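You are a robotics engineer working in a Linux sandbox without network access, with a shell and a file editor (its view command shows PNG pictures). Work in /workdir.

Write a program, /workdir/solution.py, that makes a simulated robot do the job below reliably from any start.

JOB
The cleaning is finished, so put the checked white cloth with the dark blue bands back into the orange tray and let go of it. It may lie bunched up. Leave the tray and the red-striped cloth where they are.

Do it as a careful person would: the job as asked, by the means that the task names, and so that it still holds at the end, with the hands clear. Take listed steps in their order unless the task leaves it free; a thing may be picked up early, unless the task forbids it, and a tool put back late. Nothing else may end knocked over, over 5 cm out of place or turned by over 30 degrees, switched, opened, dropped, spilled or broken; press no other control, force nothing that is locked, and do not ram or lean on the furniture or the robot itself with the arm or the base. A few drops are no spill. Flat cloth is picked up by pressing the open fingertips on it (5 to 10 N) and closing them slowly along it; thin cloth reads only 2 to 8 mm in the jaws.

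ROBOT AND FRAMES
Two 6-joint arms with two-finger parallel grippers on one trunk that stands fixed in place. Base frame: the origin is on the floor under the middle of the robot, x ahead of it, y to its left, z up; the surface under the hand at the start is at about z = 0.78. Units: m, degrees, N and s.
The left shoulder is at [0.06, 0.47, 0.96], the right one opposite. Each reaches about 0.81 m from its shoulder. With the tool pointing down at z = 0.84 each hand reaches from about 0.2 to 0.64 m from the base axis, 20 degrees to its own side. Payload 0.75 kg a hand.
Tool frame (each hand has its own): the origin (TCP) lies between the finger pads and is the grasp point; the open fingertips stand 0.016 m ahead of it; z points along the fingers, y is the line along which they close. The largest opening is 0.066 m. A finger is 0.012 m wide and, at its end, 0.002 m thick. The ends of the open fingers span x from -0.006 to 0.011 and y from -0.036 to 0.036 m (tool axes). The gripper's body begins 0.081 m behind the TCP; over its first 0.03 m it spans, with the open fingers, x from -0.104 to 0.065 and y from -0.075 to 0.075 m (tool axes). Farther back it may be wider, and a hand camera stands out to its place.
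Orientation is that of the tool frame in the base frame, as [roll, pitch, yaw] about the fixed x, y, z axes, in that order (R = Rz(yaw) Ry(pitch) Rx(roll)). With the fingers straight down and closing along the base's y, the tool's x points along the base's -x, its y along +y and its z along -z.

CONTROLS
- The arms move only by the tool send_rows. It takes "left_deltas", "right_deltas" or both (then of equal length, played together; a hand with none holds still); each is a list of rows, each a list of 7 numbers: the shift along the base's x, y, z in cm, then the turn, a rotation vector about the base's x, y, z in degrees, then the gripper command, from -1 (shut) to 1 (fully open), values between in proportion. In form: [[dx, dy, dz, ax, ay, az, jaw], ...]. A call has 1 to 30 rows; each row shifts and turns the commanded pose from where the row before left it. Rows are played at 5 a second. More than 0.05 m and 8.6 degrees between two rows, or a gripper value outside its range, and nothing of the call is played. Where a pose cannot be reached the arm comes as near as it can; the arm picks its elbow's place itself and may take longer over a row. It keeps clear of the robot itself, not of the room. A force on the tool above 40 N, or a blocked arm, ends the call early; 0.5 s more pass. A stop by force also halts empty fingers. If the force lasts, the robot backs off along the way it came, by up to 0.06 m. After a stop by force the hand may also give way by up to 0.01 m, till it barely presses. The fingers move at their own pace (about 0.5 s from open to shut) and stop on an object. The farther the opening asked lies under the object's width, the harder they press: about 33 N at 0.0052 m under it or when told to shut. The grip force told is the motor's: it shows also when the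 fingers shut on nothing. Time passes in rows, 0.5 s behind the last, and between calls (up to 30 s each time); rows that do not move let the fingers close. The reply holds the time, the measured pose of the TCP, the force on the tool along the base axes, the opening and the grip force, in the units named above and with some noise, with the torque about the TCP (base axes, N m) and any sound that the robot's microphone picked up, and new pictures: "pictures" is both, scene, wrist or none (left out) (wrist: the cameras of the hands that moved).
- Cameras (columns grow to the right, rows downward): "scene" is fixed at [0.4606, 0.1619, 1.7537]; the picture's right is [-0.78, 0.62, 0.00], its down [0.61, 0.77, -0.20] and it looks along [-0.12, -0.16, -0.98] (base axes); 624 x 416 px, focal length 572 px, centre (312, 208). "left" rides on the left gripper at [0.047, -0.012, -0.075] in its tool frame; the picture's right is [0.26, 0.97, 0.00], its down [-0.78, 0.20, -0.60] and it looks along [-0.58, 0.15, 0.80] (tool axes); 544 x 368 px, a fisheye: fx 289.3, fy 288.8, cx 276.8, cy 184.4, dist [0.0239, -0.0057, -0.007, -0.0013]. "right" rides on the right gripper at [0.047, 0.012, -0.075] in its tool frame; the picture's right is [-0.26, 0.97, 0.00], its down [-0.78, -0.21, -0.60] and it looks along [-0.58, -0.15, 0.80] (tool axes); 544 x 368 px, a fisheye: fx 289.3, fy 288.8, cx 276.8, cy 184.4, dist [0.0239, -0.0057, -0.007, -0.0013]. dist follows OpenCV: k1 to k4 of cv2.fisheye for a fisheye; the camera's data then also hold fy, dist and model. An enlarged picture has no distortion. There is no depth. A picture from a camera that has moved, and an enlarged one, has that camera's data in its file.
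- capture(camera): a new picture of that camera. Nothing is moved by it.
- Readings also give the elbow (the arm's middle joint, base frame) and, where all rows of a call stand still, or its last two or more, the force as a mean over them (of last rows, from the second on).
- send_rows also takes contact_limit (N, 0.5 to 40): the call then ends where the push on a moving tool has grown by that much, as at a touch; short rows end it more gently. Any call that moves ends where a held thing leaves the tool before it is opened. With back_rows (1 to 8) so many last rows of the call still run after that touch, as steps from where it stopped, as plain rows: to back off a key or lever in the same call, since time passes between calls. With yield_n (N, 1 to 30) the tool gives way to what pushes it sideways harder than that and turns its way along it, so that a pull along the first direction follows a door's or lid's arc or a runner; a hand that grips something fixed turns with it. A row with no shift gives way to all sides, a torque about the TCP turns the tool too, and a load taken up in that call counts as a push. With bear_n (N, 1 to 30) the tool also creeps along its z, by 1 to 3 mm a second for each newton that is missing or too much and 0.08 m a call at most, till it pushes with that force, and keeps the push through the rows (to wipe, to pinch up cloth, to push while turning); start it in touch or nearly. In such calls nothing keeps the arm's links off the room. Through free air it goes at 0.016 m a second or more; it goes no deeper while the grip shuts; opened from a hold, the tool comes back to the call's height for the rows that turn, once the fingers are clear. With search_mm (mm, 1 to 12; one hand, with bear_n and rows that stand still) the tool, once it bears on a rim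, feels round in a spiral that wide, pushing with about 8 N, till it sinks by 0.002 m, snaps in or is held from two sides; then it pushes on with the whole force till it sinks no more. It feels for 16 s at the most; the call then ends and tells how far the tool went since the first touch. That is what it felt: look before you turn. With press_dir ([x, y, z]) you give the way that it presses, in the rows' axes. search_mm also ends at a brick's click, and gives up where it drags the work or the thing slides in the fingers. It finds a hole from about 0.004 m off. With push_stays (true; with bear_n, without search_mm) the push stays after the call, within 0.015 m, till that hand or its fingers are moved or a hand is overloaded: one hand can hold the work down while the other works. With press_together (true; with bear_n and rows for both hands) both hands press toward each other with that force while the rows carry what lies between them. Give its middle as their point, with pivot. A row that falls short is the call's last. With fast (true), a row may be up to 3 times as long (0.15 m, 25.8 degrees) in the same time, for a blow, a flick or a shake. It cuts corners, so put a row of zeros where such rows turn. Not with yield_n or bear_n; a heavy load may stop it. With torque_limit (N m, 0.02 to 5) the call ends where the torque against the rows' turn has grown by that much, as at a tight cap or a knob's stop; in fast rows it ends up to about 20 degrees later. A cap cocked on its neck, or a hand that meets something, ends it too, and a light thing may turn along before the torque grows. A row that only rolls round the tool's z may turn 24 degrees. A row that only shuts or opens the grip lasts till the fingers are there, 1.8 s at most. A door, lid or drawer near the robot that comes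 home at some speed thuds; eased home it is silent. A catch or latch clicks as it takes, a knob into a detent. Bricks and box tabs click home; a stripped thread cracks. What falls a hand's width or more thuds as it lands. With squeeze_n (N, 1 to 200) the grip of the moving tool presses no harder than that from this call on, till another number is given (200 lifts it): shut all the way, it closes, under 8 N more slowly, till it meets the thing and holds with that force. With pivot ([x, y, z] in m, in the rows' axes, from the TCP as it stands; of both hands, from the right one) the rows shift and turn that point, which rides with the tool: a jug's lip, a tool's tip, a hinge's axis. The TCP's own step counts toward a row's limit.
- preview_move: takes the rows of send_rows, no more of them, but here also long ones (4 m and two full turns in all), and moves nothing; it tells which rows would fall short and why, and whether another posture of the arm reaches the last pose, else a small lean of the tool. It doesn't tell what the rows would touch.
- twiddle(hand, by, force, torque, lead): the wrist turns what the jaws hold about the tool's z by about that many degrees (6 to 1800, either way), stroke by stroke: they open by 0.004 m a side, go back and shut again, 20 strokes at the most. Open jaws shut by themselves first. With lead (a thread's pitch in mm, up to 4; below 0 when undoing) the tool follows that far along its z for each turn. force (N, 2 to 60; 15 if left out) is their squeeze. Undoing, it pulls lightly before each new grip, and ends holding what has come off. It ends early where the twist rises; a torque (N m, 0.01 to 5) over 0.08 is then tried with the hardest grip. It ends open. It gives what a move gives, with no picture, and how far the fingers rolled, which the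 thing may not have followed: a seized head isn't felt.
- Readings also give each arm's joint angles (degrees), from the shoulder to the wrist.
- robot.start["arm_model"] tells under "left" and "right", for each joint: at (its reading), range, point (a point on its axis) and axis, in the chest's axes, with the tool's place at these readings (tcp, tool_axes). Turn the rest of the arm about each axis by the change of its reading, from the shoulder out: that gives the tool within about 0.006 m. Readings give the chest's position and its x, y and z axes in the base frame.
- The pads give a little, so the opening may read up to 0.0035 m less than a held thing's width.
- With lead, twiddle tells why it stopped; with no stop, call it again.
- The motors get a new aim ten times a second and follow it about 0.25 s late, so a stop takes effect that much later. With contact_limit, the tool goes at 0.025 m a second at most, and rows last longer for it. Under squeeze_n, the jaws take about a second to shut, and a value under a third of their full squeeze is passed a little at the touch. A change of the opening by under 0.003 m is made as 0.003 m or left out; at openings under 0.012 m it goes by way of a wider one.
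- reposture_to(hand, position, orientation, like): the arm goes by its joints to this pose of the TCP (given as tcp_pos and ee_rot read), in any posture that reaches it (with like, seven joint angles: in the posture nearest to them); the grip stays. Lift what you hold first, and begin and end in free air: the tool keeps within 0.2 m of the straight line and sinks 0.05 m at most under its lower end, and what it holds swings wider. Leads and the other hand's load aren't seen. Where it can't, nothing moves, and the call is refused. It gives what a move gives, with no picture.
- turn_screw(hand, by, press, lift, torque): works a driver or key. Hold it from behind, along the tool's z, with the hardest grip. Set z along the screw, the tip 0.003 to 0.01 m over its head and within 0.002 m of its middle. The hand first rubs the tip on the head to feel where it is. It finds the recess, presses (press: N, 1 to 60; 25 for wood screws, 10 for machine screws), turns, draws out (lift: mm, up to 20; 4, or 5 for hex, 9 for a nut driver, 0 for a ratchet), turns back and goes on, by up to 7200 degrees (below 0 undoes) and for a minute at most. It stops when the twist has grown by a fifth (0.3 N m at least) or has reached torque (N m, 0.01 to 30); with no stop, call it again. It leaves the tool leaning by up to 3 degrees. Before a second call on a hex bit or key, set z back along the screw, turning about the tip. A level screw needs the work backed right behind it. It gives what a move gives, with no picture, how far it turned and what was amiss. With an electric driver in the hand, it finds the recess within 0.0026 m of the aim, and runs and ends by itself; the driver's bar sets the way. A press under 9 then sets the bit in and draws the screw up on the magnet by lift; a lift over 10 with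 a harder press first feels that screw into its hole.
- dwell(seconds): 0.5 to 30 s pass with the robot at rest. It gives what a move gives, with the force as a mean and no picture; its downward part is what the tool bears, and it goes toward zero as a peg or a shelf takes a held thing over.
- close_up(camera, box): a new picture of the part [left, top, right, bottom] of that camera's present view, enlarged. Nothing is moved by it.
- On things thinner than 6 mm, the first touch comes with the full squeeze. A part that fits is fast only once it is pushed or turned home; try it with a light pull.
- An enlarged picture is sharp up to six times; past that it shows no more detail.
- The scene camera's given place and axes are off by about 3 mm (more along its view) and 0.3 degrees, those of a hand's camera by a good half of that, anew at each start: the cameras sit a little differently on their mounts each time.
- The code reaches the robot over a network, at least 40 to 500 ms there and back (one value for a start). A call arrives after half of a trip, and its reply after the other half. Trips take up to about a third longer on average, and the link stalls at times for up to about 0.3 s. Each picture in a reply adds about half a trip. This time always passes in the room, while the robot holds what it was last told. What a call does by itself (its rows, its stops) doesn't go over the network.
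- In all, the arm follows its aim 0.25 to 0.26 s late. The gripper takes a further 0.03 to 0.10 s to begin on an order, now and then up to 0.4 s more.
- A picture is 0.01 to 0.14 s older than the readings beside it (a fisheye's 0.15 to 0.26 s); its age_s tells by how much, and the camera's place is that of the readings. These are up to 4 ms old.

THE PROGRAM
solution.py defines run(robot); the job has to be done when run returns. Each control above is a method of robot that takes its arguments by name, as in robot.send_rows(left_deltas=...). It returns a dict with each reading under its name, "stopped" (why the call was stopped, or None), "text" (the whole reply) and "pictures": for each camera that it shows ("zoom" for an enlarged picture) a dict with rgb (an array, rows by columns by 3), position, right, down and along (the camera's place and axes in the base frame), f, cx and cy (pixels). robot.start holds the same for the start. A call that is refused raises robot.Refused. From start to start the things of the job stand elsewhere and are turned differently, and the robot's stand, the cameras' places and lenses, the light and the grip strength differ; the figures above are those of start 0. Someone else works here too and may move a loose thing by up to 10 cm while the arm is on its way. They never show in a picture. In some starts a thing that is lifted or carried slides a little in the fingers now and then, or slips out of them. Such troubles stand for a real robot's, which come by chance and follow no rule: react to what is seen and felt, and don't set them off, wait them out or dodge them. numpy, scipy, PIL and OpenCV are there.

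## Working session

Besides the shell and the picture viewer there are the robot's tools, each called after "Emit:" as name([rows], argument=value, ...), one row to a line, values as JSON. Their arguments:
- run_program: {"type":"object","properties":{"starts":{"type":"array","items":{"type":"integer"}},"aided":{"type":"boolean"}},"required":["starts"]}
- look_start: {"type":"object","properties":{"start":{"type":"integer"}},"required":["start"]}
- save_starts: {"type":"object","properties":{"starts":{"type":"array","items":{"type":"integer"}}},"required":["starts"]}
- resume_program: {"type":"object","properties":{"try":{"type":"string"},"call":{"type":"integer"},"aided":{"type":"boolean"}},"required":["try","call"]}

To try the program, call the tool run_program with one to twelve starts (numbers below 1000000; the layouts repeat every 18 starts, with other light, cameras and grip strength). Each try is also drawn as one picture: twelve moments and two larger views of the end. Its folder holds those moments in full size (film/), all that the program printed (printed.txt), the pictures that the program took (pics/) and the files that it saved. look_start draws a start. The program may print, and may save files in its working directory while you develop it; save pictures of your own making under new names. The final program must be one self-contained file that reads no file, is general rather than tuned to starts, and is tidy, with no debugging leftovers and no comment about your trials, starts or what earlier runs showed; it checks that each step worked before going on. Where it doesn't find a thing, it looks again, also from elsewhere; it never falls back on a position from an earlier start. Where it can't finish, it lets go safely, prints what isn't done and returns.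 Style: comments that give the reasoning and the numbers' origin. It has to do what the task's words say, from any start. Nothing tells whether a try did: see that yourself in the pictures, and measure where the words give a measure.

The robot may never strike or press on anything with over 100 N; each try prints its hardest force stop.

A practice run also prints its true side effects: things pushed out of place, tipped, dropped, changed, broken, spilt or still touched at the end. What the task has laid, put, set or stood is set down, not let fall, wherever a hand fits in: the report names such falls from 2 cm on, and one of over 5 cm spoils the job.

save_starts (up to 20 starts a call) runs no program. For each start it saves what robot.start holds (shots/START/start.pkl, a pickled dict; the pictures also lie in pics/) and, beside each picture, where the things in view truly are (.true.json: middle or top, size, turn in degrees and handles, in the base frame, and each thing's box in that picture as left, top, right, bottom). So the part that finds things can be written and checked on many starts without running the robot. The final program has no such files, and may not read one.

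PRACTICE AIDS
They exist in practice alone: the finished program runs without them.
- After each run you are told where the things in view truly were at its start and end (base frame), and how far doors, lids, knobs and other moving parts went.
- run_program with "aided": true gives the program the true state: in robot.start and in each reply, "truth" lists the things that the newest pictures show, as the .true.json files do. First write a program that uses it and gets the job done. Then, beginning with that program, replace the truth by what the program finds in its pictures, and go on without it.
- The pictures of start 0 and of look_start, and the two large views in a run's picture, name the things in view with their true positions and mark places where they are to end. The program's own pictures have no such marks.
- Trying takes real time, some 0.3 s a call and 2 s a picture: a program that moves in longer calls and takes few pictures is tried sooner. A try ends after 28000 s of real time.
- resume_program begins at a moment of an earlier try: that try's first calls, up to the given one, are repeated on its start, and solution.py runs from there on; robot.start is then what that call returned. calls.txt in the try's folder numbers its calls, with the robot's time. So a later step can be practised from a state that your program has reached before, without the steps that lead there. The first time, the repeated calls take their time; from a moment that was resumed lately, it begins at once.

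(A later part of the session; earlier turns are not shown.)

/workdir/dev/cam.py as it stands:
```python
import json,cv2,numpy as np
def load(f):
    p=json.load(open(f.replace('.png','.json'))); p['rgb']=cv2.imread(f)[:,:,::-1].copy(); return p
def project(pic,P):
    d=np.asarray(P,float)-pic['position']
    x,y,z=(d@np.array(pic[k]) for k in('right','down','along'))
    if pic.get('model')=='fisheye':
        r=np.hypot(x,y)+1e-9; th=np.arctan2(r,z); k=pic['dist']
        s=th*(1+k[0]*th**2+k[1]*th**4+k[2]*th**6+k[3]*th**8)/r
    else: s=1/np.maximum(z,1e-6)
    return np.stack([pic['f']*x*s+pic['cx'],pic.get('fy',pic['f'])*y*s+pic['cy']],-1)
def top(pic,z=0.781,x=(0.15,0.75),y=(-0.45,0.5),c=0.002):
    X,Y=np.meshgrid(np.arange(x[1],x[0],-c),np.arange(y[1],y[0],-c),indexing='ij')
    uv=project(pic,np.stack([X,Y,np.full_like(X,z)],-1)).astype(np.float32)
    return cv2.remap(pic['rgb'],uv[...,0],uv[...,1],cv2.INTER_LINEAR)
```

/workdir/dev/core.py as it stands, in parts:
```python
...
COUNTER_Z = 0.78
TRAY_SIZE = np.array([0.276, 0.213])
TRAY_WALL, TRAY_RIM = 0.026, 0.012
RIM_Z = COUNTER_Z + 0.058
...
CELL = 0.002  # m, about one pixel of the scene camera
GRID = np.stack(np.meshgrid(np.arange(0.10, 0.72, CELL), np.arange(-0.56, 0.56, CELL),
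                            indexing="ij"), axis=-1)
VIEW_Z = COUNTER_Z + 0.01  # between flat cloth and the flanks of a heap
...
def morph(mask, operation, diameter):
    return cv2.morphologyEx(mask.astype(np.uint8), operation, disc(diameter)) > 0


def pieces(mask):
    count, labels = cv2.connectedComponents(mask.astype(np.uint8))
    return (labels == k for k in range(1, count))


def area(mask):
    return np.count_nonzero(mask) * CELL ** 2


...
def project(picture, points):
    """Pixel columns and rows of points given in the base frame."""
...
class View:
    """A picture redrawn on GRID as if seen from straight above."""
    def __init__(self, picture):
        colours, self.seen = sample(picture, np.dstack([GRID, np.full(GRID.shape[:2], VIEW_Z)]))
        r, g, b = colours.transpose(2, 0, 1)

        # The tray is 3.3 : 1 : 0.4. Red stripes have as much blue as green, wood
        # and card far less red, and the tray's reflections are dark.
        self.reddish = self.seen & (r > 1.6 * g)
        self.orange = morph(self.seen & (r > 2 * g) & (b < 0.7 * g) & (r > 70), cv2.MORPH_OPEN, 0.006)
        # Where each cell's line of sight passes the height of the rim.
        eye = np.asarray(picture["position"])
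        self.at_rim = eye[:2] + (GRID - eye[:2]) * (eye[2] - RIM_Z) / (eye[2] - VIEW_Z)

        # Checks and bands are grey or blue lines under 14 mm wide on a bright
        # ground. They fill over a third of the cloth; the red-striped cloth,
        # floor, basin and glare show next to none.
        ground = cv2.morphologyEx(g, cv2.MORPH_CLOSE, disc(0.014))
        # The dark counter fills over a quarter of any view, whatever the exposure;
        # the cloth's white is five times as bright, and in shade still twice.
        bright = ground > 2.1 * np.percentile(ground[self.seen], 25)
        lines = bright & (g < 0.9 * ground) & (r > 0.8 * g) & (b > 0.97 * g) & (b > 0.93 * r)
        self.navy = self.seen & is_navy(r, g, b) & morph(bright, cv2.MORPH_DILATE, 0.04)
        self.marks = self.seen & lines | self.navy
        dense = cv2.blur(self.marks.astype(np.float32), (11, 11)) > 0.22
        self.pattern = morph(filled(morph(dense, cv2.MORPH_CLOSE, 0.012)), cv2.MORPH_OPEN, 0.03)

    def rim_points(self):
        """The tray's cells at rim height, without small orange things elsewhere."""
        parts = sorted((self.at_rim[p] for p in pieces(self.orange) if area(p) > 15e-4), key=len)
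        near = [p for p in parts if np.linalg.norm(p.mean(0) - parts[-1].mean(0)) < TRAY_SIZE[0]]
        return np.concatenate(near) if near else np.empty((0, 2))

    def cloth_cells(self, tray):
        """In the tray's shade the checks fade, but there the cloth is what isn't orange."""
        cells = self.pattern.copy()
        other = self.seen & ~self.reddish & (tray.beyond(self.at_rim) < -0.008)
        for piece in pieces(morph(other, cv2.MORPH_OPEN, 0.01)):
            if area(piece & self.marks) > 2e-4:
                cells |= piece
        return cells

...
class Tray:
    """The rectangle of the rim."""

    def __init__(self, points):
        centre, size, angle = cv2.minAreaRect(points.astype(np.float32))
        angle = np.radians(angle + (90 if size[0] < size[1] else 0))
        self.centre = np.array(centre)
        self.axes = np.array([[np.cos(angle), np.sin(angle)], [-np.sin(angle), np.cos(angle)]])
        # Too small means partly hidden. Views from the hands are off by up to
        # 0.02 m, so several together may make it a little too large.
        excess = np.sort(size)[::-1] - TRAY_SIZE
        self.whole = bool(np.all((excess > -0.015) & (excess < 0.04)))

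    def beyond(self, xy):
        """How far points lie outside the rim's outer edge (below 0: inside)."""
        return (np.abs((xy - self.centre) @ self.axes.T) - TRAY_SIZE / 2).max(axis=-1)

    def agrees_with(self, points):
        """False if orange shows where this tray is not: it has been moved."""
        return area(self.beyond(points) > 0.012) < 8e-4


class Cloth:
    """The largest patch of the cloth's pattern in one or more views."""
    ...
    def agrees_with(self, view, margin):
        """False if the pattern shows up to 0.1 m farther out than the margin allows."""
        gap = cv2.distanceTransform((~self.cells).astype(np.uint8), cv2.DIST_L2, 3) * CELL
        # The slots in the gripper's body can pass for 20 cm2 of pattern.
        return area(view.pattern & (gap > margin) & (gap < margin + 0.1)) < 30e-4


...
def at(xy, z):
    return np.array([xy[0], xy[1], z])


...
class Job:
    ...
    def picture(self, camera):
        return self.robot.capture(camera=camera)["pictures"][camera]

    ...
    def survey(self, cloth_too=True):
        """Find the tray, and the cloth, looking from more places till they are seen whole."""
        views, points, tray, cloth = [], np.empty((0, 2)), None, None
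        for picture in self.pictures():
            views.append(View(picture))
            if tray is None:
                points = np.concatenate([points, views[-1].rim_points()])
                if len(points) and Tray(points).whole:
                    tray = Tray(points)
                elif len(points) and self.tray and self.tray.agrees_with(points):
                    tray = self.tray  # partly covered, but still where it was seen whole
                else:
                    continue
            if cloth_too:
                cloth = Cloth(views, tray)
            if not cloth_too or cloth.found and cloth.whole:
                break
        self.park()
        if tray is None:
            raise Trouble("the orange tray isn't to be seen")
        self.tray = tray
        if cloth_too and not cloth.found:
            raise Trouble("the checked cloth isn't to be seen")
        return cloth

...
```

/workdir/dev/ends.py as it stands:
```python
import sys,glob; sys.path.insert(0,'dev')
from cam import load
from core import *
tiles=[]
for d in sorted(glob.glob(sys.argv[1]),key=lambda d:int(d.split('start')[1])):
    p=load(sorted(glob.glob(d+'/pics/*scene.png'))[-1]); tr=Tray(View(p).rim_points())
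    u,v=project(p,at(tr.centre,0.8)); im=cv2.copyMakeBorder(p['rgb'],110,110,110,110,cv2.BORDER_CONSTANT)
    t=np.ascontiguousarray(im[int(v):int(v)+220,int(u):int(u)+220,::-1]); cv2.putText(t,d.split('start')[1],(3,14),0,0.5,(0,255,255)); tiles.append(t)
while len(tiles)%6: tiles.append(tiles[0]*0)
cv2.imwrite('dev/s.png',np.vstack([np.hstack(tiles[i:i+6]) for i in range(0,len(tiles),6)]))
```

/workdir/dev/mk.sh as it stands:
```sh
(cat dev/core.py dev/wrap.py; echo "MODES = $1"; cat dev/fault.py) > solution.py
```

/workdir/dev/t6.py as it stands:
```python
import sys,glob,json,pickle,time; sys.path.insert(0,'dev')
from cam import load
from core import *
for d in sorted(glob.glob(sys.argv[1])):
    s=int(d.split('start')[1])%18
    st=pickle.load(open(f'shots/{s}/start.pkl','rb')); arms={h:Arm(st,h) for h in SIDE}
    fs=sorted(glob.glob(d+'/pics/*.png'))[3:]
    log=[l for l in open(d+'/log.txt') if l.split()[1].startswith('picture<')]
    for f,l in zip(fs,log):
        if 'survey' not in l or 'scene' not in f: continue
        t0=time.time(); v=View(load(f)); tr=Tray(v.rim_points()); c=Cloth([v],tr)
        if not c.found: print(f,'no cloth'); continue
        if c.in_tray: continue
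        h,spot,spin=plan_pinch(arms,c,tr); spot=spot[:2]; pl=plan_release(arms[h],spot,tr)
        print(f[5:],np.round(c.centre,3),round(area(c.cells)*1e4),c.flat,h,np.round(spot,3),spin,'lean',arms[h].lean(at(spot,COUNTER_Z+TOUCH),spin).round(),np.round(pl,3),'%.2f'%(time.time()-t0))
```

View /workdir/runs/017_start2030/film.png

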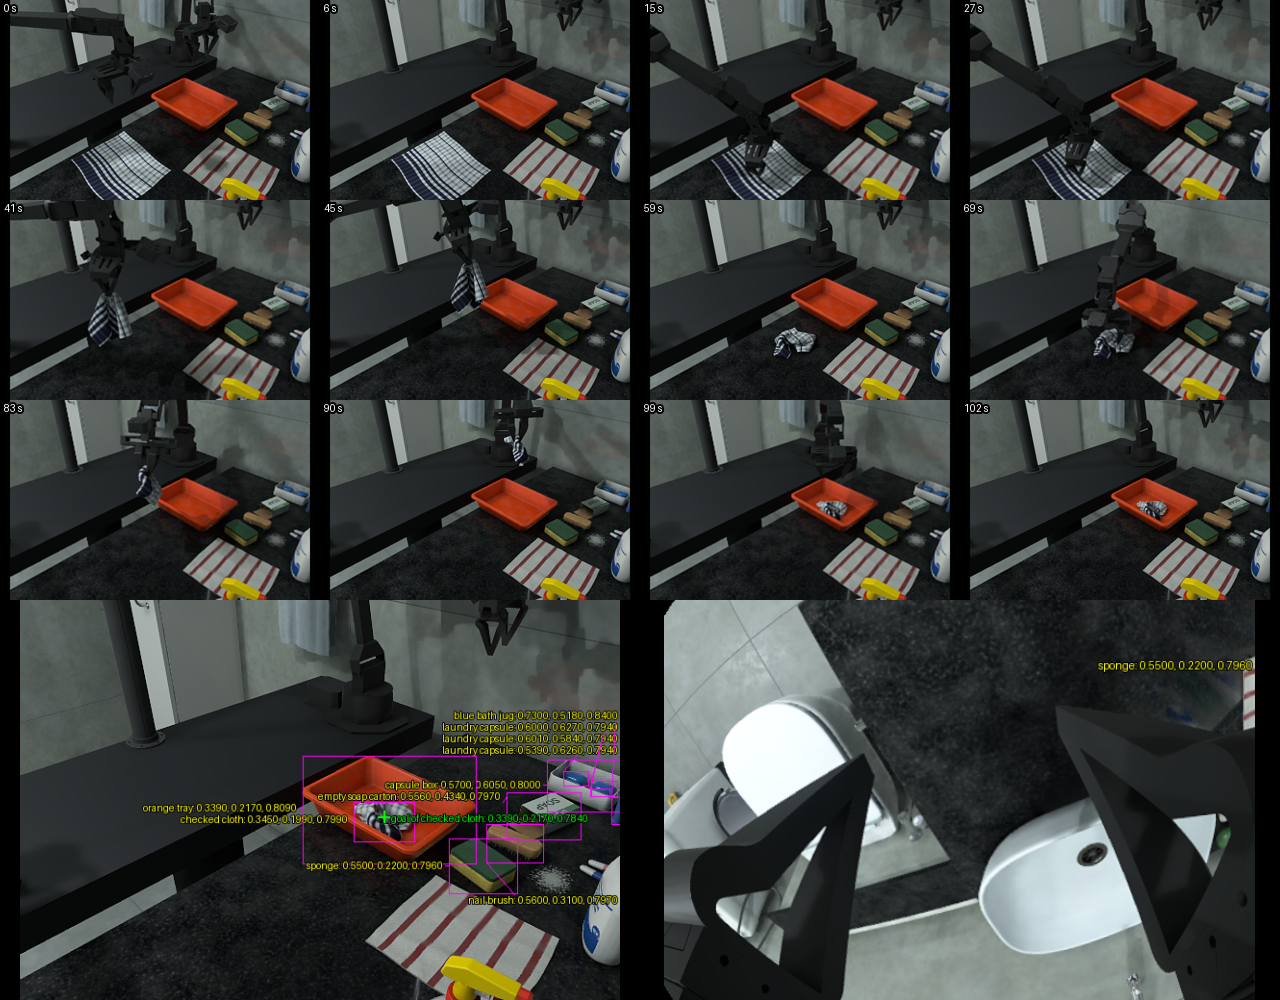

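Emit:
save_starts(starts=[3000,3001,3002,3003,3004,3005,3006,3007,3008,3009,3010,3011,3012,3013,3014,3015,3016,3017,3018,3019])

```text
shots/3000: start.pkl, pics/000_scene.true.json, pics/000_right.true.json, pics/000_left.true.json
shots/3001: start.pkl, pics/000_scene.true.json, pics/000_right.true.json, pics/000_left.true.json
shots/3002: start.pkl, pics/000_scene.true.json, pics/000_right.true.json, pics/000_left.true.json
shots/3003: start.pkl, pics/000_scene.true.json, pics/000_right.true.json, pics/000_left.true.json
shots/3004: start.pkl, pics/000_scene.true.json, pics/000_right.true.json, pics/000_left.true.json
shots/3005: start.pkl, pics/000_scene.true.json, pics/000_right.true.json, pics/000_left.true.json
shots/3006: start.pkl, pics/000_scene.true.json, pics/000_right.true.json, pics/000_left.true.json
shots/3007: start.pkl, pics/000_scene.true.json, pics/000_right.true.json, pics/000_left.true.json
shots/3008: start.pkl, pics/000_scene.true.json, pics/000_right.true.json, pics/000_left.true.json
shots/3009: start.pkl, pics/000_scene.true.json, pics/000_right.true.json, pics/000_left.true.json
shots/3010: start.pkl, pics/000_scene.true.json, pics/000_right.true.json, pics/000_left.true.json
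shots/3011: start.pkl, pics/000_scene.true.json, pics/000_right.true.json, pics/000_left.true.json
shots/3012: start.pkl, pics/000_scene.true.json, pics/000_right.true.json, pics/000_left.true.json
shots/3013: start.pkl, pics/000_scene.true.json, pics/000_right.true.json, pics/000_left.true.json
shots/3014: start.pkl, pics/000_scene.true.json, pics/000_right.true.json, pics/000_left.true.json
shots/3015: start.pkl, pics/000_scene.true.json, pics/000_right.true.json, pics/000_left.true.json
shots/3016: start.pkl, pics/000_scene.true.json, pics/000_right.true.json, pics/000_left.true.json
shots/3017: start.pkl, pics/000_scene.true.json, pics/000_right.true.json, pics/000_left.true.json
shots/3018: start.pkl, pics/000_scene.true.json, pics/000_right.true.json, pics/000_left.true.json
shots/3019: start.pkl, pics/000_scene.true.json, pics/000_right.true.json, pics/000_left.true.json
```

```bash
cd /workdir; cat > dev/t9.py <<'E'
import sys,glob,json; import numpy as np
R=[]
for f in glob.glob('shots/*/pics/000_scene.json'):
    s=int(f.split('/')[1]); p=json.load(open(f))
    T=json.load(open(f'shots/{s%18}/pics/000_scene.true.json'))['things']; t=[t for t in T if t['name']=='orange tray'][0]
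    ray=np.array(t['centre'])-p['position']; R.append((round(np.degrees(np.arctan2(np.hypot(*ray[:2]),-ray[2]))),s,s%18,np.round(p['position'],2).tolist(),round(p['f'])))
R.sort(reverse=True); print(len(R))
for r in R[:int(sys.argv[1])]: print(*r)
E
python3 dev/t9.py 6
```

```text
56
23 3016 10 [0.12, -0.18, 1.68] 572
22 3003 15 [0.63, 0.01, 1.72] 572
21 33 15 [0.23, -0.09, 1.74] 571
21 28 10 [0.02, 0.0, 1.68] 500
21 24 6 [-0.09, 0.14, 2.01] 572
21 12 12 [-0.07, 0.08, 2.0] 572
```

```bash
cd /workdir; cp dev/core.py dev/core_v16.py; python3 - <<'E'
p='dev/core.py'; s=open(p).read()
def rep(a,b,n=1):
    global s
    assert s.count(a)==n,(s.count(a),a)
    s=s.replace(a,b)
rep('''        # Where each cell's line of sight passes the height of the rim.
        eye = np.asarray(picture["position"])
        self.at_rim = eye[:2] + (GRID - eye[:2]) * (eye[2] - RIM_Z) / (eye[2] - VIEW_Z)
''','''        # Where each cell's line of sight passes the heights of the tray's rim and foot.
        eye = np.asarray(picture["position"])
        self.at_rim, self.at_foot = (eye[:2] + (GRID - eye[:2]) * (eye[2] - z) / (eye[2] - VIEW_Z)
                                     for z in (RIM_Z, COUNTER_Z))
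''')
i=s.index('    def rim_points(self)'); j=s.index('    def cloth_cells')
s=s[:i]+'''    def tray_lines(self):
        """The lines of sight [at rim, at foot] to the tray, without small orange things elsewhere."""
        parts = sorted((p for p in pieces(self.orange) if area(p) > 15e-4), key=area)
        cells = np.zeros_like(self.orange)
        for part in parts:
            if np.linalg.norm(GRID[part].mean(0) - GRID[parts[-1]].mean(0)) < TRAY_SIZE[0]:
                cells |= part
        return np.stack([self.at_rim[cells], self.at_foot[cells]], axis=1)

'''+s[j:]
i=s.index('    def __init__(self, points):'); j=s.index('    def beyond(self')
s=s[:i]+'''    def __init__(self, lines):
        rim, foot = lines[:, 0], lines[:, 1]
        angle = np.radians(cv2.minAreaRect(rim.astype(np.float32))[2]) + np.arange(4) * np.pi / 2
        sides = np.stack([np.cos(angle), np.sin(angle)], axis=1)
        # On a side that faces a low camera, the outermost orange may be the wall
        # under the rim. The rim's edge then lies somewhere between these two.
        outer = (rim @ sides.T).max(axis=0)
        inner = np.minimum(rim @ sides.T, foot @ sides.T + TRAY_WALL).max(axis=0)
        long_first = np.roll(np.arange(4), int((outer + inner) @ [1, -1, 1, -1] < 0))
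        sides, outer, inner = sides[long_first], outer[long_first], inner[long_first]
        edges = np.clip(np.tile(TRAY_SIZE, 2) - np.roll(outer, 2), inner, outer)
        self.axes = sides[:2]
        self.centre = edges @ sides / 2
        # Too small means partly hidden. Views from the hands are off by up to
        # 0.02 m, so several together may make it a little too large.
        excess = edges[:2] + edges[2:] - TRAY_SIZE
        self.whole = bool(np.all((excess > -0.015) & (excess < 0.04)))

'''+s[j:]
rep('''    def agrees_with(self, points):
        """False if orange shows where this tray is not: it has been moved."""
        return area(self.beyond(points) > 0.012) < 8e-4
''','''    def agrees_with(self, lines):
        """False if lines of sight to orange miss this tray, rim to foot: it has been moved."""
        gaps = [self.beyond((1 - s) * lines[:, 0] + s * lines[:, 1]) + s * TRAY_WALL for s in (0, 0.5, 1)]
        return area(np.min(gaps, axis=0) > 0.012) < 8e-4
''')
rep('views, points, tray, cloth = [], np.empty((0, 2)), None, None','views, lines, tray, cloth = [], np.empty((0, 2, 2)), None, None')
rep('''                points = np.concatenate([points, views[-1].rim_points()])
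                if len(points) and Tray(points).whole:
                    tray = Tray(points)
                elif len(points) and self.tray and self.tray.agrees_with(points):''','''                lines = np.concatenate([lines, views[-1].tray_lines()])
                if len(lines) and Tray(lines).whole:
                    tray = Tray(lines)
                elif len(lines) and self.tray and self.tray.agrees_with(lines):''')
rep('.rim_points()','.tray_lines()',2)
open(p,'w').write(s)
E
sed -i 's/rim_points/tray_lines/g' dev/ends.py dev/t6.py
cat > dev/t10.py <<'E'
import sys,glob,json; sys.path.insert(0,'dev')
from cam import load
import core_v16 as old
from core import *
from scipy.spatial import ConvexHull
# real pictures: new fit against old fit and truth
worst=0;seen=set()
for d in sorted(glob.glob('runs/*start*')):
    s=int(d.split('start')[1]); fs=sorted(glob.glob(d+'/pics/*scene.png'))
    if len(fs)<2 or s in seen: continue
    seen.add(s); p=load(fs[1]); t=[t for t in json.load(open(f'shots/{s%18}/pics/000_scene.true.json'))['things'] if t['name']=='orange tray'][0]
    L=View(p).tray_lines(); a=Tray(L); b=old.Tray(old.View(p).rim_points())
    dd=np.linalg.norm(a.centre-b.centre)
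    if dd>0.001 or a.whole!=b.whole or not a.whole or abs(a.axes[0]@b.axes[0])<0.999 or not a.agrees_with(L): print(s,a.whole,b.whole,np.round(a.centre-t['centre'][:2],3),np.round(b.centre-t['centre'][:2],3),a.agrees_with(L))
print('real',len(seen))
print('empty lines agree',a.agrees_with(np.empty((0,2,2))))
# synthetic silhouettes
rng=np.random.default_rng(0)
for ang in (10,35,50,60,66):
    errs=[];ok=0;okold=0;ag=0;mv=0;N=60
    for _ in range(N):
        c=np.array([0.35,0.15]); yaw,az=rng.uniform(0,2*np.pi,2); ax=np.array([[np.cos(yaw),np.sin(yaw)],[-np.sin(yaw),np.cos(yaw)]])
        eye=at(c,0.8)+1.0*np.array([np.sin(np.radians(ang))*np.cos(az),np.sin(np.radians(ang))*np.sin(az),np.cos(np.radians(ang))])
        q=np.array([[i,j] for i in(-.5,.5) for j in(-.5,.5)]); f=rng.uniform(0.3,1)
        P=np.r_[np.c_[c+q*TRAY_SIZE@ax,[RIM_Z]*4],np.c_[c+q*(TRAY_SIZE-2*0.024*f)@ax,[RIM_Z-0.058*f]*4]]
        S=eye[:2]+(P[:,:2]-eye[:2])*((eye[2]-VIEW_Z)/(eye[2]-P[:,2]))[:,None]
        H=ConvexHull(S).equations; m=((GRID@H[:,:2].T+H[:,2])<0).all(-1)
        L=np.stack([eye[:2]+(GRID[m]-eye[:2])*(eye[2]-z)/(eye[2]-VIEW_Z) for z in (RIM_Z,COUNTER_Z)],1)
        a=Tray(L); b=old.Tray(L[:,0]); ok+=a.whole and abs(a.axes[0]@ax[0])>0.99; okold+=b.whole and b.agrees_with(L[:,0]); ag+=a.agrees_with(L); errs.append(np.linalg.norm(a.centre-c))
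        u=rng.uniform(0,6.3); mv+=not a.agrees_with(L+0.05*np.array([np.cos(u),np.sin(u)]))
    print(ang,'whole',ok,'agrees',ag,'old ok',okold,'5cm move seen',mv,'of',N,'max err %.3f'%max(errs))
E
python3 dev/t10.py
```

```text
2030 True True [ 0.006 -0.006] [ 0.009 -0.018] True
real 90
empty lines agree True
10 whole 60 agrees 60 old ok 60 5cm move seen 60 of 60 max err 0.001
35 whole 60 agrees 60 old ok 60 5cm move seen 60 of 60 max err 0.001
50 whole 60 agrees 60 old ok 50 5cm move seen 60 of 60 max err 0.001
60 whole 60 agrees 60 old ok 17 5cm move seen 60 of 60 max err 0.001
66 whole 60 agrees 60 old ok 4 5cm move seen 60 of 60 max err 0.001
```

Emit:
save_starts(starts=[3020,3021,3022,3023,3024,3025,3026,3027,3028,3029,3030,3031,3032,3033,3034,3035,3036,3037,3038,3039])

```text
shots/3020: start.pkl, pics/000_scene.true.json, pics/000_right.true.json, pics/000_left.true.json
shots/3021: start.pkl, pics/000_scene.true.json, pics/000_right.true.json, pics/000_left.true.json
shots/3022: start.pkl, pics/000_scene.true.json, pics/000_right.true.json, pics/000_left.true.json
shots/3023: start.pkl, pics/000_scene.true.json, pics/000_right.true.json, pics/000_left.true.json
shots/3024: start.pkl, pics/000_scene.true.json, pics/000_right.true.json, pics/000_left.true.json
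shots/3025: start.pkl, pics/000_scene.true.json, pics/000_right.true.json, pics/000_left.true.json
shots/3026: start.pkl, pics/000_scene.true.json, pics/000_right.true.json, pics/000_left.true.json
shots/3027: start.pkl, pics/000_scene.true.json, pics/000_right.true.json, pics/000_left.true.json
shots/3028: start.pkl, pics/000_scene.true.json, pics/000_right.true.json, pics/000_left.true.json
shots/3029: start.pkl, pics/000_scene.true.json, pics/000_right.true.json, pics/000_left.true.json
shots/3030: start.pkl, pics/000_scene.true.json, pics/000_right.true.json, pics/000_left.true.json
shots/3031: start.pkl, pics/000_scene.true.json, pics/000_right.true.json, pics/000_left.true.json
shots/3032: start.pkl, pics/000_scene.true.json, pics/000_right.true.json, pics/000_left.true.json
shots/3033: start.pkl, pics/000_scene.true.json, pics/000_right.true.json, pics/000_left.true.json
shots/3034: start.pkl, pics/000_scene.true.json, pics/000_right.true.json, pics/000_left.true.json
shots/3035: start.pkl, pics/000_scene.true.json, pics/000_right.true.json, pics/000_left.true.json
shots/3036: start.pkl, pics/000_scene.true.json, pics/000_right.true.json, pics/000_left.true.json
shots/3037: start.pkl, pics/000_scene.true.json, pics/000_right.true.json, pics/000_left.true.json
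shots/3038: start.pkl, pics/000_scene.true.json, pics/000_right.true.json, pics/000_left.true.json
shots/3039: start.pkl, pics/000_scene.true.json, pics/000_right.true.json, pics/000_left.true.json
```

Emit:
save_starts(starts=[3040,3041,3042,3043,3044,3045,3046,3047,3048,3049,3050,3051,3052,3053,3054,3055,3056,3057,3058,3059])

```text
shots/3040: start.pkl, pics/000_scene.true.json, pics/000_right.true.json, pics/000_left.true.json
shots/3041: start.pkl, pics/000_scene.true.json, pics/000_right.true.json, pics/000_left.true.json
shots/3042: start.pkl, pics/000_scene.true.json, pics/000_right.true.json, pics/000_left.true.json
shots/3043: start.pkl, pics/000_scene.true.json, pics/000_right.true.json, pics/000_left.true.json
shots/3044: start.pkl, pics/000_scene.true.json, pics/000_right.true.json, pics/000_left.true.json
shots/3045: start.pkl, pics/000_scene.true.json, pics/000_right.true.json, pics/000_left.true.json
shots/3046: start.pkl, pics/000_scene.true.json, pics/000_right.true.json, pics/000_left.true.json
shots/3047: start.pkl, pics/000_scene.true.json, pics/000_right.true.json, pics/000_left.true.json
shots/3048: start.pkl, pics/000_scene.true.json, pics/000_right.true.json, pics/000_left.true.json
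shots/3049: start.pkl, pics/000_scene.true.json, pics/000_right.true.json, pics/000_left.true.json
shots/3050: start.pkl, pics/000_scene.true.json, pics/000_right.true.json, pics/000_left.true.json
shots/3051: start.pkl, pics/000_scene.true.json, pics/000_right.true.json, pics/000_left.true.json
shots/3052: start.pkl, pics/000_scene.true.json, pics/000_right.true.json, pics/000_left.true.json
shots/3053: start.pkl, pics/000_scene.true.json, pics/000_right.true.json, pics/000_left.true.json
shots/3054: start.pkl, pics/000_scene.true.json, pics/000_right.true.json, pics/000_left.true.json
shots/3055: start.pkl, pics/000_scene.true.json, pics/000_right.true.json, pics/000_left.true.json
shots/3056: start.pkl, pics/000_scene.true.json, pics/000_right.true.json, pics/000_left.true.json
shots/3057: start.pkl, pics/000_scene.true.json, pics/000_right.true.json, pics/000_left.true.json
shots/3058: start.pkl, pics/000_scene.true.json, pics/000_right.true.json, pics/000_left.true.json
shots/3059: start.pkl, pics/000_scene.true.json, pics/000_right.true.json, pics/000_left.true.json
```

Emit:
save_starts(starts=[3060,3061,3062,3063,3064,3065,3066,3067,3068,3069,3070,3071,3072,3073,3074,3075,3076,3077,3078,3079])

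```text
shots/3060: start.pkl, pics/000_scene.true.json, pics/000_right.true.json, pics/000_left.true.json
shots/3061: start.pkl, pics/000_scene.true.json, pics/000_right.true.json, pics/000_left.true.json
shots/3062: start.pkl, pics/000_scene.true.json, pics/000_right.true.json, pics/000_left.true.json
shots/3063: start.pkl, pics/000_scene.true.json, pics/000_right.true.json, pics/000_left.true.json
shots/3064: start.pkl, pics/000_scene.true.json, pics/000_right.true.json, pics/000_left.true.json
shots/3065: start.pkl, pics/000_scene.true.json, pics/000_right.true.json, pics/000_left.true.json
shots/3066: start.pkl, pics/000_scene.true.json, pics/000_right.true.json, pics/000_left.true.json
shots/3067: start.pkl, pics/000_scene.true.json, pics/000_right.true.json, pics/000_left.true.json
shots/3068: start.pkl, pics/000_scene.true.json, pics/000_right.true.json, pics/000_left.true.json
shots/3069: start.pkl, pics/000_scene.true.json, pics/000_right.true.json, pics/000_left.true.json
shots/3070: start.pkl, pics/000_scene.true.json, pics/000_right.true.json, pics/000_left.true.json
shots/3071: start.pkl, pics/000_scene.true.json, pics/000_right.true.json, pics/000_left.true.json
shots/3072: start.pkl, pics/000_scene.true.json, pics/000_right.true.json, pics/000_left.true.json
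shots/3073: start.pkl, pics/000_scene.true.json, pics/000_right.true.json, pics/000_left.true.json
shots/3074: start.pkl, pics/000_scene.true.json, pics/000_right.true.json, pics/000_left.true.json
shots/3075: start.pkl, pics/000_scene.true.json, pics/000_right.true.json, pics/000_left.true.json
shots/3076: start.pkl, pics/000_scene.true.json, pics/000_right.true.json, pics/000_left.true.json
shots/3077: start.pkl, pics/000_scene.true.json, pics/000_right.true.json, pics/000_left.true.json
shots/3078: start.pkl, pics/000_scene.true.json, pics/000_right.true.json, pics/000_left.true.json
shots/3079: start.pkl, pics/000_scene.true.json, pics/000_right.true.json, pics/000_left.true.json
```

Emit:
save_starts(starts=[3080,3081,3082,3083,3084,3085,3086,3087,3088,3089,3090,3091,3092,3093,3094,3095,3096,3097,3098,3099])

```text
shots/3080: start.pkl, pics/000_scene.true.json, pics/000_right.true.json, pics/000_left.true.json
shots/3081: start.pkl, pics/000_scene.true.json, pics/000_right.true.json, pics/000_left.true.json
shots/3082: start.pkl, pics/000_scene.true.json, pics/000_right.true.json, pics/000_left.true.json
shots/3083: start.pkl, pics/000_scene.true.json, pics/000_right.true.json, pics/000_left.true.json
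shots/3084: start.pkl, pics/000_scene.true.json, pics/000_right.true.json, pics/000_left.true.json
shots/3085: start.pkl, pics/000_scene.true.json, pics/000_right.true.json, pics/000_left.true.json
shots/3086: start.pkl, pics/000_scene.true.json, pics/000_right.true.json, pics/000_left.true.json
shots/3087: start.pkl, pics/000_scene.true.json, pics/000_right.true.json, pics/000_left.true.json
shots/3088: start.pkl, pics/000_scene.true.json, pics/000_right.true.json, pics/000_left.true.json
shots/3089: start.pkl, pics/000_scene.true.json, pics/000_right.true.json, pics/000_left.true.json
shots/3090: start.pkl, pics/000_scene.true.json, pics/000_right.true.json, pics/000_left.true.json
shots/3091: start.pkl, pics/000_scene.true.json, pics/000_right.true.json, pics/000_left.true.json
shots/3092: start.pkl, pics/000_scene.true.json, pics/000_right.true.json, pics/000_left.true.json
shots/3093: start.pkl, pics/000_scene.true.json, pics/000_right.true.json, pics/000_left.true.json
shots/3094: start.pkl, pics/000_scene.true.json, pics/000_right.true.json, pics/000_left.true.json
shots/3095: start.pkl, pics/000_scene.true.json, pics/000_right.true.json, pics/000_left.true.json
shots/3096: start.pkl, pics/000_scene.true.json, pics/000_right.true.json, pics/000_left.true.json
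shots/3097: start.pkl, pics/000_scene.true.json, pics/000_right.true.json, pics/000_left.true.json
shots/3098: start.pkl, pics/000_scene.true.json, pics/000_right.true.json, pics/000_left.true.json
shots/3099: start.pkl, pics/000_scene.true.json, pics/000_right.true.json, pics/000_left.true.json
```

Emit:
save_starts(starts=[3110,3128,3146,3164,3182,3200,3218,3236,3254,3272,3111,3129,3147,3165,3183,3201,3219,3237,3255,3273])

```text
shots/3110: start.pkl, pics/000_scene.true.json, pics/000_right.true.json, pics/000_left.true.json
shots/3128: start.pkl, pics/000_scene.true.json, pics/000_right.true.json, pics/000_left.true.json
shots/3146: start.pkl, pics/000_scene.true.json, pics/000_right.true.json, pics/000_left.true.json
shots/3164: start.pkl, pics/000_scene.true.json, pics/000_right.true.json, pics/000_left.true.json
shots/3182: start.pkl, pics/000_scene.true.json, pics/000_right.true.json, pics/000_left.true.json
shots/3200: start.pkl, pics/000_scene.true.json, pics/000_right.true.json, pics/000_left.true.json
shots/3218: start.pkl, pics/000_scene.true.json, pics/000_right.true.json, pics/000_left.true.json
shots/3236: start.pkl, pics/000_scene.true.json, pics/000_right.true.json, pics/000_left.true.json
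shots/3254: start.pkl, pics/000_scene.true.json, pics/000_right.true.json, pics/000_left.true.json
shots/3272: start.pkl, pics/000_scene.true.json, pics/000_right.true.json, pics/000_left.true.json
shots/3111: start.pkl, pics/000_scene.true.json, pics/000_right.true.json, pics/000_left.true.json
shots/3129: start.pkl, pics/000_scene.true.json, pics/000_right.true.json, pics/000_left.true.json
shots/3147: start.pkl, pics/000_scene.true.json, pics/000_right.true.json, pics/000_left.true.json
shots/3165: start.pkl, pics/000_scene.true.json, pics/000_right.true.json, pics/000_left.true.json
shots/3183: start.pkl, pics/000_scene.true.json, pics/000_right.true.json, pics/000_left.true.json
shots/3201: start.pkl, pics/000_scene.true.json, pics/000_right.true.json, pics/000_left.true.json
shots/3219: start.pkl, pics/000_scene.true.json, pics/000_right.true.json, pics/000_left.true.json
shots/3237: start.pkl, pics/000_scene.true.json, pics/000_right.true.json, pics/000_left.true.json
shots/3255: start.pkl, pics/000_scene.true.json, pics/000_right.true.json, pics/000_left.true.json
shots/3273: start.pkl, pics/000_scene.true.json, pics/000_right.true.json, pics/000_left.true.json
```

```bash
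cd /workdir; python3 dev/t9.py 8
```

```text
156
55 3182 14 [0.71, -0.51, 1.38] 516
52 3066 6 [0.77, -0.45, 1.39] 514
49 3074 14 [0.75, -0.41, 1.45] 476
26 3218 14 [0.47, -0.19, 1.71] 465
25 3022 16 [0.52, -0.14, 1.7] 431
24 3089 11 [0.17, -0.24, 1.67] 572
24 3043 1 [0.04, -0.07, 1.69] 572
23 3065 5 [0.62, -0.29, 1.99] 572
```

```bash
cd /workdir; cp dev/core.py solution.py; cat > dev/t11.py <<'E'
import sys,glob,json,pickle; sys.path.insert(0,'dev')
from core import *
R=[]
for f in sorted(glob.glob('shots/3???/start.pkl')):
    s=int(f.split('/')[1]); st=pickle.load(open(f,'rb')); v=View(st['pictures']['scene'])
    T=json.load(open(f'shots/{s%18}/pics/000_scene.true.json'))['things']
    t=[t for t in T if t['name']=='orange tray'][0]; c=[t for t in T if t['name']=='checked cloth'][0]
    a=np.radians(t['yaw']); ax=np.array([[np.cos(a),np.sin(a)],[-np.sin(a),np.cos(a)]])
    P=np.array(t['centre'][:2])+np.array([[i,j] for i in(-.5,.5) for j in(-.5,.5)])*TRAY_SIZE@ax
    tr=Tray(np.stack([P,P],1)); L=v.tray_lines(); cl=Cloth([v],tr)
    quad=np.array(c['corners'])[:,:2]; m=cv2.fillConvexPoly(np.zeros(GRID.shape[:2],np.uint8),np.round((quad-GRID[0,0])/CELL)[:,::-1].astype(np.int32),1)>0
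    out=area(v.pattern&~morph(m,cv2.MORPH_DILATE,0.04))*1e4
    inside=tr.beyond(v.at_rim)<-0.005
    R.append((s,round(area(v.orange&inside)/max(area(v.reddish&inside),1e-9),2),tr.agrees_with(L),round(area(cl.cells&m)*1e4) if cl.found else -1,round(out),round(area(v.seen&m)/area(m),2),round(area(v.seen&inside)/area(inside),2)))
print('n',len(R),'tray disagrees',[r[0] for r in R if not r[2]])
print('least orange share',sorted((r[1],r[0]) for r in R)[:5])
print('least cloth cm2',sorted((r[3],r[0]) for r in R)[:6])
print('most false pattern cm2',sorted((r[4],r[0]) for r in R)[-5:])
print('least cloth in frame',sorted((r[5],r[0]) for r in R)[:4],'tray',sorted((r[6],r[0]) for r in R)[:4])
E
python3 dev/t11.py
```

```text
n 120 tray disagrees []
least orange share [(np.float64(0.72), 3073), (np.float64(0.74), 3039), (np.float64(0.75), 3045), (np.float64(0.76), 3082), (np.float64(0.8), 3025)]
least cloth cm2 [(0, 3018), (158, 3059), (201, 3099), (210, 3009), (226, 3255), (229, 3014)]
most false pattern cm2 [(36, 3010), (50, 3008), (52, 3035), (53, 3021), (69, 3064)]
least cloth in frame [(np.float64(0.91), 3182), (np.float64(0.97), 3066), (np.float64(0.99), 3074), (np.float64(0.99), 3089)] tray [(np.float64(0.94), 3057), (np.float64(0.94), 3094), (np.float64(0.95), 3045), (np.float64(0.95), 3237)]
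```

Emit:
run_program(starts=[3182,3066,3074,2030])

```text
start 3182: the program ran to its end; ended at 110 s after 54 calls; force stops 0; side effects: none; picture: runs/024_start3182/film.png
truly, at the start (base frame, m): checked cloth middle [0.372, -0.162, 0.781], its own corners [[0.253, -0.057, 0.781], [0.248, -0.256, 0.781], [0.486, -0.262, 0.781], [0.491, -0.063, 0.781]], 100% lying open; tray top [0.339, 0.217, 0.784], turned 1.0 degrees; orange tray middle [0.339, 0.217, 0.809], turned 1.0 degrees; sponge middle [0.55, 0.22, 0.796]; nail brush middle [0.56, 0.31, 0.797], turned 5.0 degrees; yellow spray head middle [0.721, -0.112, 0.88], turned -170.0 degrees; bathroom cleaner trigger middle [0.743, 0.254, 1.005], turned to -0.0 degrees (shut 0.0, open 20.0); empty soap carton middle [0.556, 0.434, 0.797], turned -104.0 degrees; red-striped cloth middle [0.615, 0.065, 0.781], its own corners [[0.504, 0.154, 0.782], [0.515, -0.039, 0.782], [0.725, -0.02, 0.781], [0.712, 0.17, 0.782]], 97% lying open; water sprayer middle [0.705, -0.115, 0.851], turned -170.0 degrees; red trigger middle [0.744, -0.108, 0.924], turned to -0.0 degrees (shut 0.0, open 20.0); bathroom cleaner middle [0.755, 0.22, 0.915], turned -70.0 degrees
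truly, at the end (base frame, m): checked cloth middle [0.344, 0.222, 0.8], its own corners [[0.308, 0.24, 0.787], [0.31, 0.136, 0.785], [0.348, 0.205, 0.797], [0.338, 0.25, 0.79]], 22% lying open; empty soap carton middle [0.556, 0.434, 0.797], turned -104.0 degrees; laundry capsule middle [0.539, 0.626, 0.794], turned -2.0 degrees; capsule box middle [0.57, 0.605, 0.8], turned -90.0 degrees; nail brush middle [0.56, 0.31, 0.797], turned 5.0 degrees; laundry capsule middle [0.6, 0.627, 0.794], turned 3.0 degrees; orange tray middle [0.339, 0.217, 0.809], turned 1.0 degrees; sponge middle [0.55, 0.22, 0.796]; blue bath jug middle [0.73, 0.518, 0.84], turned -150.0 degrees
truly, parts that move: bathroom cleaner trigger turns from 0 (shut) to 20 (open) degrees: -0 at the start, -0 to -0 on the way, -0 at the end; red trigger turns from 0 (shut) to 20 (open) degrees: -0 at the start, -0 to -0 on the way, -0 at the end
Done: the checked cloth lies in the orange tray and the hands are clear.

start 3066: the program ran to its end; ended at 109 s after 54 calls; force stops 0; side effects: none; picture: runs/024_start3066/film.png
truly, at the start (base frame, m): checked cloth middle [0.373, -0.162, 0.781], its own corners [[0.253, -0.057, 0.781], [0.248, -0.256, 0.781], [0.486, -0.262, 0.781], [0.491, -0.063, 0.781]], 100% lying open; tray top [0.359, 0.172, 0.784], turned -87.0 degrees; orange tray middle [0.359, 0.172, 0.809], turned -87.0 degrees; sponge middle [0.55, 0.22, 0.796]; nail brush middle [0.56, 0.31, 0.797], turned 5.0 degrees; red-striped cloth middle [0.615, 0.065, 0.781], its own corners [[0.504, 0.154, 0.782], [0.516, -0.039, 0.782], [0.725, -0.02, 0.781], [0.712, 0.17, 0.782]], 97% lying open; empty soap carton middle [0.556, 0.434, 0.797], turned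 -104.0 degrees; bathroom cleaner trigger middle [0.742, 0.254, 1.005], turned to -0.0 degrees (shut 0.0, open 20.0); yellow spray head middle [0.721, -0.112, 0.88], turned -170.0 degrees; bathroom cleaner middle [0.755, 0.22, 0.915], turned -70.0 degrees; red trigger middle [0.744, -0.108, 0.924], turned to -0.0 degrees (shut 0.0, open 20.0); water sprayer middle [0.705, -0.115, 0.851], turned -170.0 degrees; top counter drawer middle [0.454, 0.415, 0.63], slid to 0.0 (shut 0.0, open 0.42)
truly, at the end (base frame, m): checked cloth middle [0.369, 0.164, 0.804], its own corners [[0.376, 0.213, 0.785], [0.334, 0.157, 0.796], [0.399, 0.132, 0.785], [0.364, 0.198, 0.793]], 27% lying open; tray top [0.359, 0.172, 0.784], turned -87.0 degrees; empty soap carton middle [0.556, 0.434, 0.797], turned -104.0 degrees; laundry capsule middle [0.539, 0.626, 0.794], turned -2.0 degrees; capsule box middle [0.57, 0.605, 0.8], turned -90.0 degrees; laundry capsule middle [0.601, 0.584, 0.794], turned -4.0 degrees; nail brush middle [0.56, 0.31, 0.797], turned 5.0 degrees; laundry capsule middle [0.6, 0.627, 0.794], turned 3.0 degrees; orange tray middle [0.359, 0.172, 0.809], turned -87.0 degrees; sponge middle [0.55, 0.22, 0.796]; blue bath jug middle [0.73, 0.518, 0.84], turned -150.0 degrees
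truly, parts that move: bathroom cleaner trigger turns from 0 (shut) to 20 (open) degrees: -0 at the start, -0 to -0 on the way, -0 at the end; red trigger turns from 0 (shut) to 20 (open) degrees: -0 at the start, -0 to -0 on the way, -0 at the end; top counter drawer slides from 0 (shut) to 420 (open) mm: 0 at the start, 0 to 0 on the way, 0 at the end
Done: the checked cloth lies in the orange tray and the hands are clear.

start 3074: the program ran to its end; ended at 90 s after 51 calls; force stops 0; side effects: none; picture: runs/024_start3074/film.png
truly, at the start (base frame, m): checked cloth middle [0.372, -0.162, 0.781], its own corners [[0.253, -0.057, 0.781], [0.248, -0.256, 0.781], [0.486, -0.262, 0.781], [0.491, -0.063, 0.781]], 100% lying open; tray top [0.339, 0.217, 0.784], turned 1.0 degrees; orange tray middle [0.339, 0.217, 0.809], turned 1.0 degrees; sponge middle [0.55, 0.22, 0.796]; nail brush middle [0.56, 0.31, 0.797], turned 5.0 degrees; yellow spray head middle [0.721, -0.112, 0.88], turned -170.0 degrees; bathroom cleaner trigger middle [0.743, 0.254, 1.005], turned to -0.0 degrees (shut 0.0, open 20.0); red-striped cloth middle [0.615, 0.065, 0.781], its own corners [[0.504, 0.154, 0.782], [0.515, -0.039, 0.782], [0.725, -0.02, 0.781], [0.712, 0.17, 0.782]], 97% lying open; water sprayer middle [0.705, -0.115, 0.851], turned -170.0 degrees; empty soap carton middle [0.556, 0.434, 0.797], turned -104.0 degrees; red trigger middle [0.744, -0.108, 0.924], turned to -0.0 degrees (shut 0.0, open 20.0); bathroom cleaner middle [0.755, 0.22, 0.915], turned -70.0 degrees
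truly, at the end (base frame, m): checked cloth middle [0.338, 0.221, 0.802], its own corners [[0.323, 0.19, 0.785], [0.311, 0.204, 0.801], [0.321, 0.202, 0.787], [0.312, 0.248, 0.791]], 20% lying open; tray top [0.339, 0.217, 0.784], turned 1.0 degrees; laundry capsule middle [0.541, 0.583, 0.794], turned 4.0 degrees; empty soap carton middle [0.556, 0.434, 0.797], turned -104.0 degrees; laundry capsule middle [0.539, 0.626, 0.794], turned -2.0 degrees; capsule box middle [0.57, 0.605, 0.8], turned -90.0 degrees; laundry capsule middle [0.601, 0.584, 0.794], turned -4.0 degrees; nail brush middle [0.56, 0.31, 0.797], turned 5.0 degrees; laundry capsule middle [0.6, 0.627, 0.794], turned 3.0 degrees; orange tray middle [0.339, 0.217, 0.809], turned 1.0 degrees; sponge middle [0.55, 0.22, 0.796]; blue bath jug middle [0.73, 0.518, 0.84], turned -150.0 degrees
truly, parts that move: bathroom cleaner trigger turns from 0 (shut) to 20 (open) degrees: -0 at the start, -0 to -0 on the way, -0 at the end; red trigger turns from 0 (shut) to 20 (open) degrees: -0 at the start, -0 to -0 on the way, -0 at the end
Done: the checked cloth lies in the orange tray and the hands are clear.

start 2030: the program ran to its end; ended at 107 s after 53 calls; force stops 0; side effects: none; picture: runs/024_start2030/film.png
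truly, at the start (base frame, m): checked cloth middle [0.373, -0.162, 0.781], its own corners [[0.253, -0.057, 0.781], [0.248, -0.256, 0.781], [0.486, -0.262, 0.781], [0.491, -0.063, 0.781]], 100% lying open; tray top [0.339, 0.217, 0.784], turned 1.0 degrees; orange tray middle [0.339, 0.217, 0.809], turned 1.0 degrees; sponge middle [0.55, 0.22, 0.796]; nail brush middle [0.56, 0.31, 0.797], turned 5.0 degrees; yellow spray head middle [0.721, -0.112, 0.88], turned -170.0 degrees; red-striped cloth middle [0.615, 0.065, 0.781], its own corners [[0.504, 0.154, 0.782], [0.516, -0.039, 0.782], [0.725, -0.02, 0.781], [0.712, 0.17, 0.782]], 97% lying open; bathroom cleaner trigger middle [0.742, 0.254, 1.005], turned to -0.0 degrees (shut 0.0, open 20.0); empty soap carton middle [0.556, 0.434, 0.797], turned -104.0 degrees; water sprayer middle [0.705, -0.115, 0.851], turned -170.0 degrees; bathroom cleaner middle [0.755, 0.22, 0.915], turned -70.0 degrees
truly, at the end (base frame, m): checked cloth middle [0.343, 0.217, 0.803], its own corners [[0.291, 0.217, 0.786], [0.37, 0.171, 0.789], [0.343, 0.198, 0.785], [0.329, 0.231, 0.785]], 24% lying open; empty soap carton middle [0.556, 0.434, 0.797], turned -104.0 degrees; laundry capsule middle [0.539, 0.626, 0.794], turned -2.0 degrees; capsule box middle [0.57, 0.605, 0.8], turned -90.0 degrees; laundry capsule middle [0.601, 0.584, 0.794], turned -4.0 degrees; nail brush middle [0.56, 0.31, 0.797], turned 5.0 degrees; laundry capsule middle [0.6, 0.627, 0.794], turned 3.0 degrees; orange tray middle [0.339, 0.217, 0.809], turned 1.0 degrees; sponge middle [0.55, 0.22, 0.796]; blue bath jug middle [0.73, 0.518, 0.84], turned -150.0 degrees
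truly, parts that move: bathroom cleaner trigger turns from 0 (shut) to 20 (open) degrees: -0 at the start, -0 to -0 on the way, -0 at the end
Done: the checked cloth lies in the orange tray and the hands are clear.
```

```bash
cd /workdir; python3 - <<'E'
import sys,pickle; sys.path.insert(0,'dev')
from core import *
tiles=[]
for s in (3018,3064,3021,3035,3008,3059):
    p=pickle.load(open(f'shots/{s}/start.pkl','rb'))['pictures']['scene']; v=View(p)
    im=p['rgb'].copy(); e=v.pattern^morph(v.pattern,cv2.MORPH_ERODE,0.004)
    u,w=project(p,np.c_[GRID[e],np.full(e.sum(),VIEW_Z)])
    for a,b in zip(u,w): cv2.circle(im,(int(a),int(b)),1,(0,255,0),-1)
    cv2.putText(im,str(s),(5,20),0,0.7,(255,255,0),2); tiles.append(cv2.resize(im,(520,347)))
cv2.imwrite('dev/s.png',np.vstack([np.hstack(tiles[:3]),np.hstack(tiles[3:])])[...,::-1])
E
```

```text
(no output)
```

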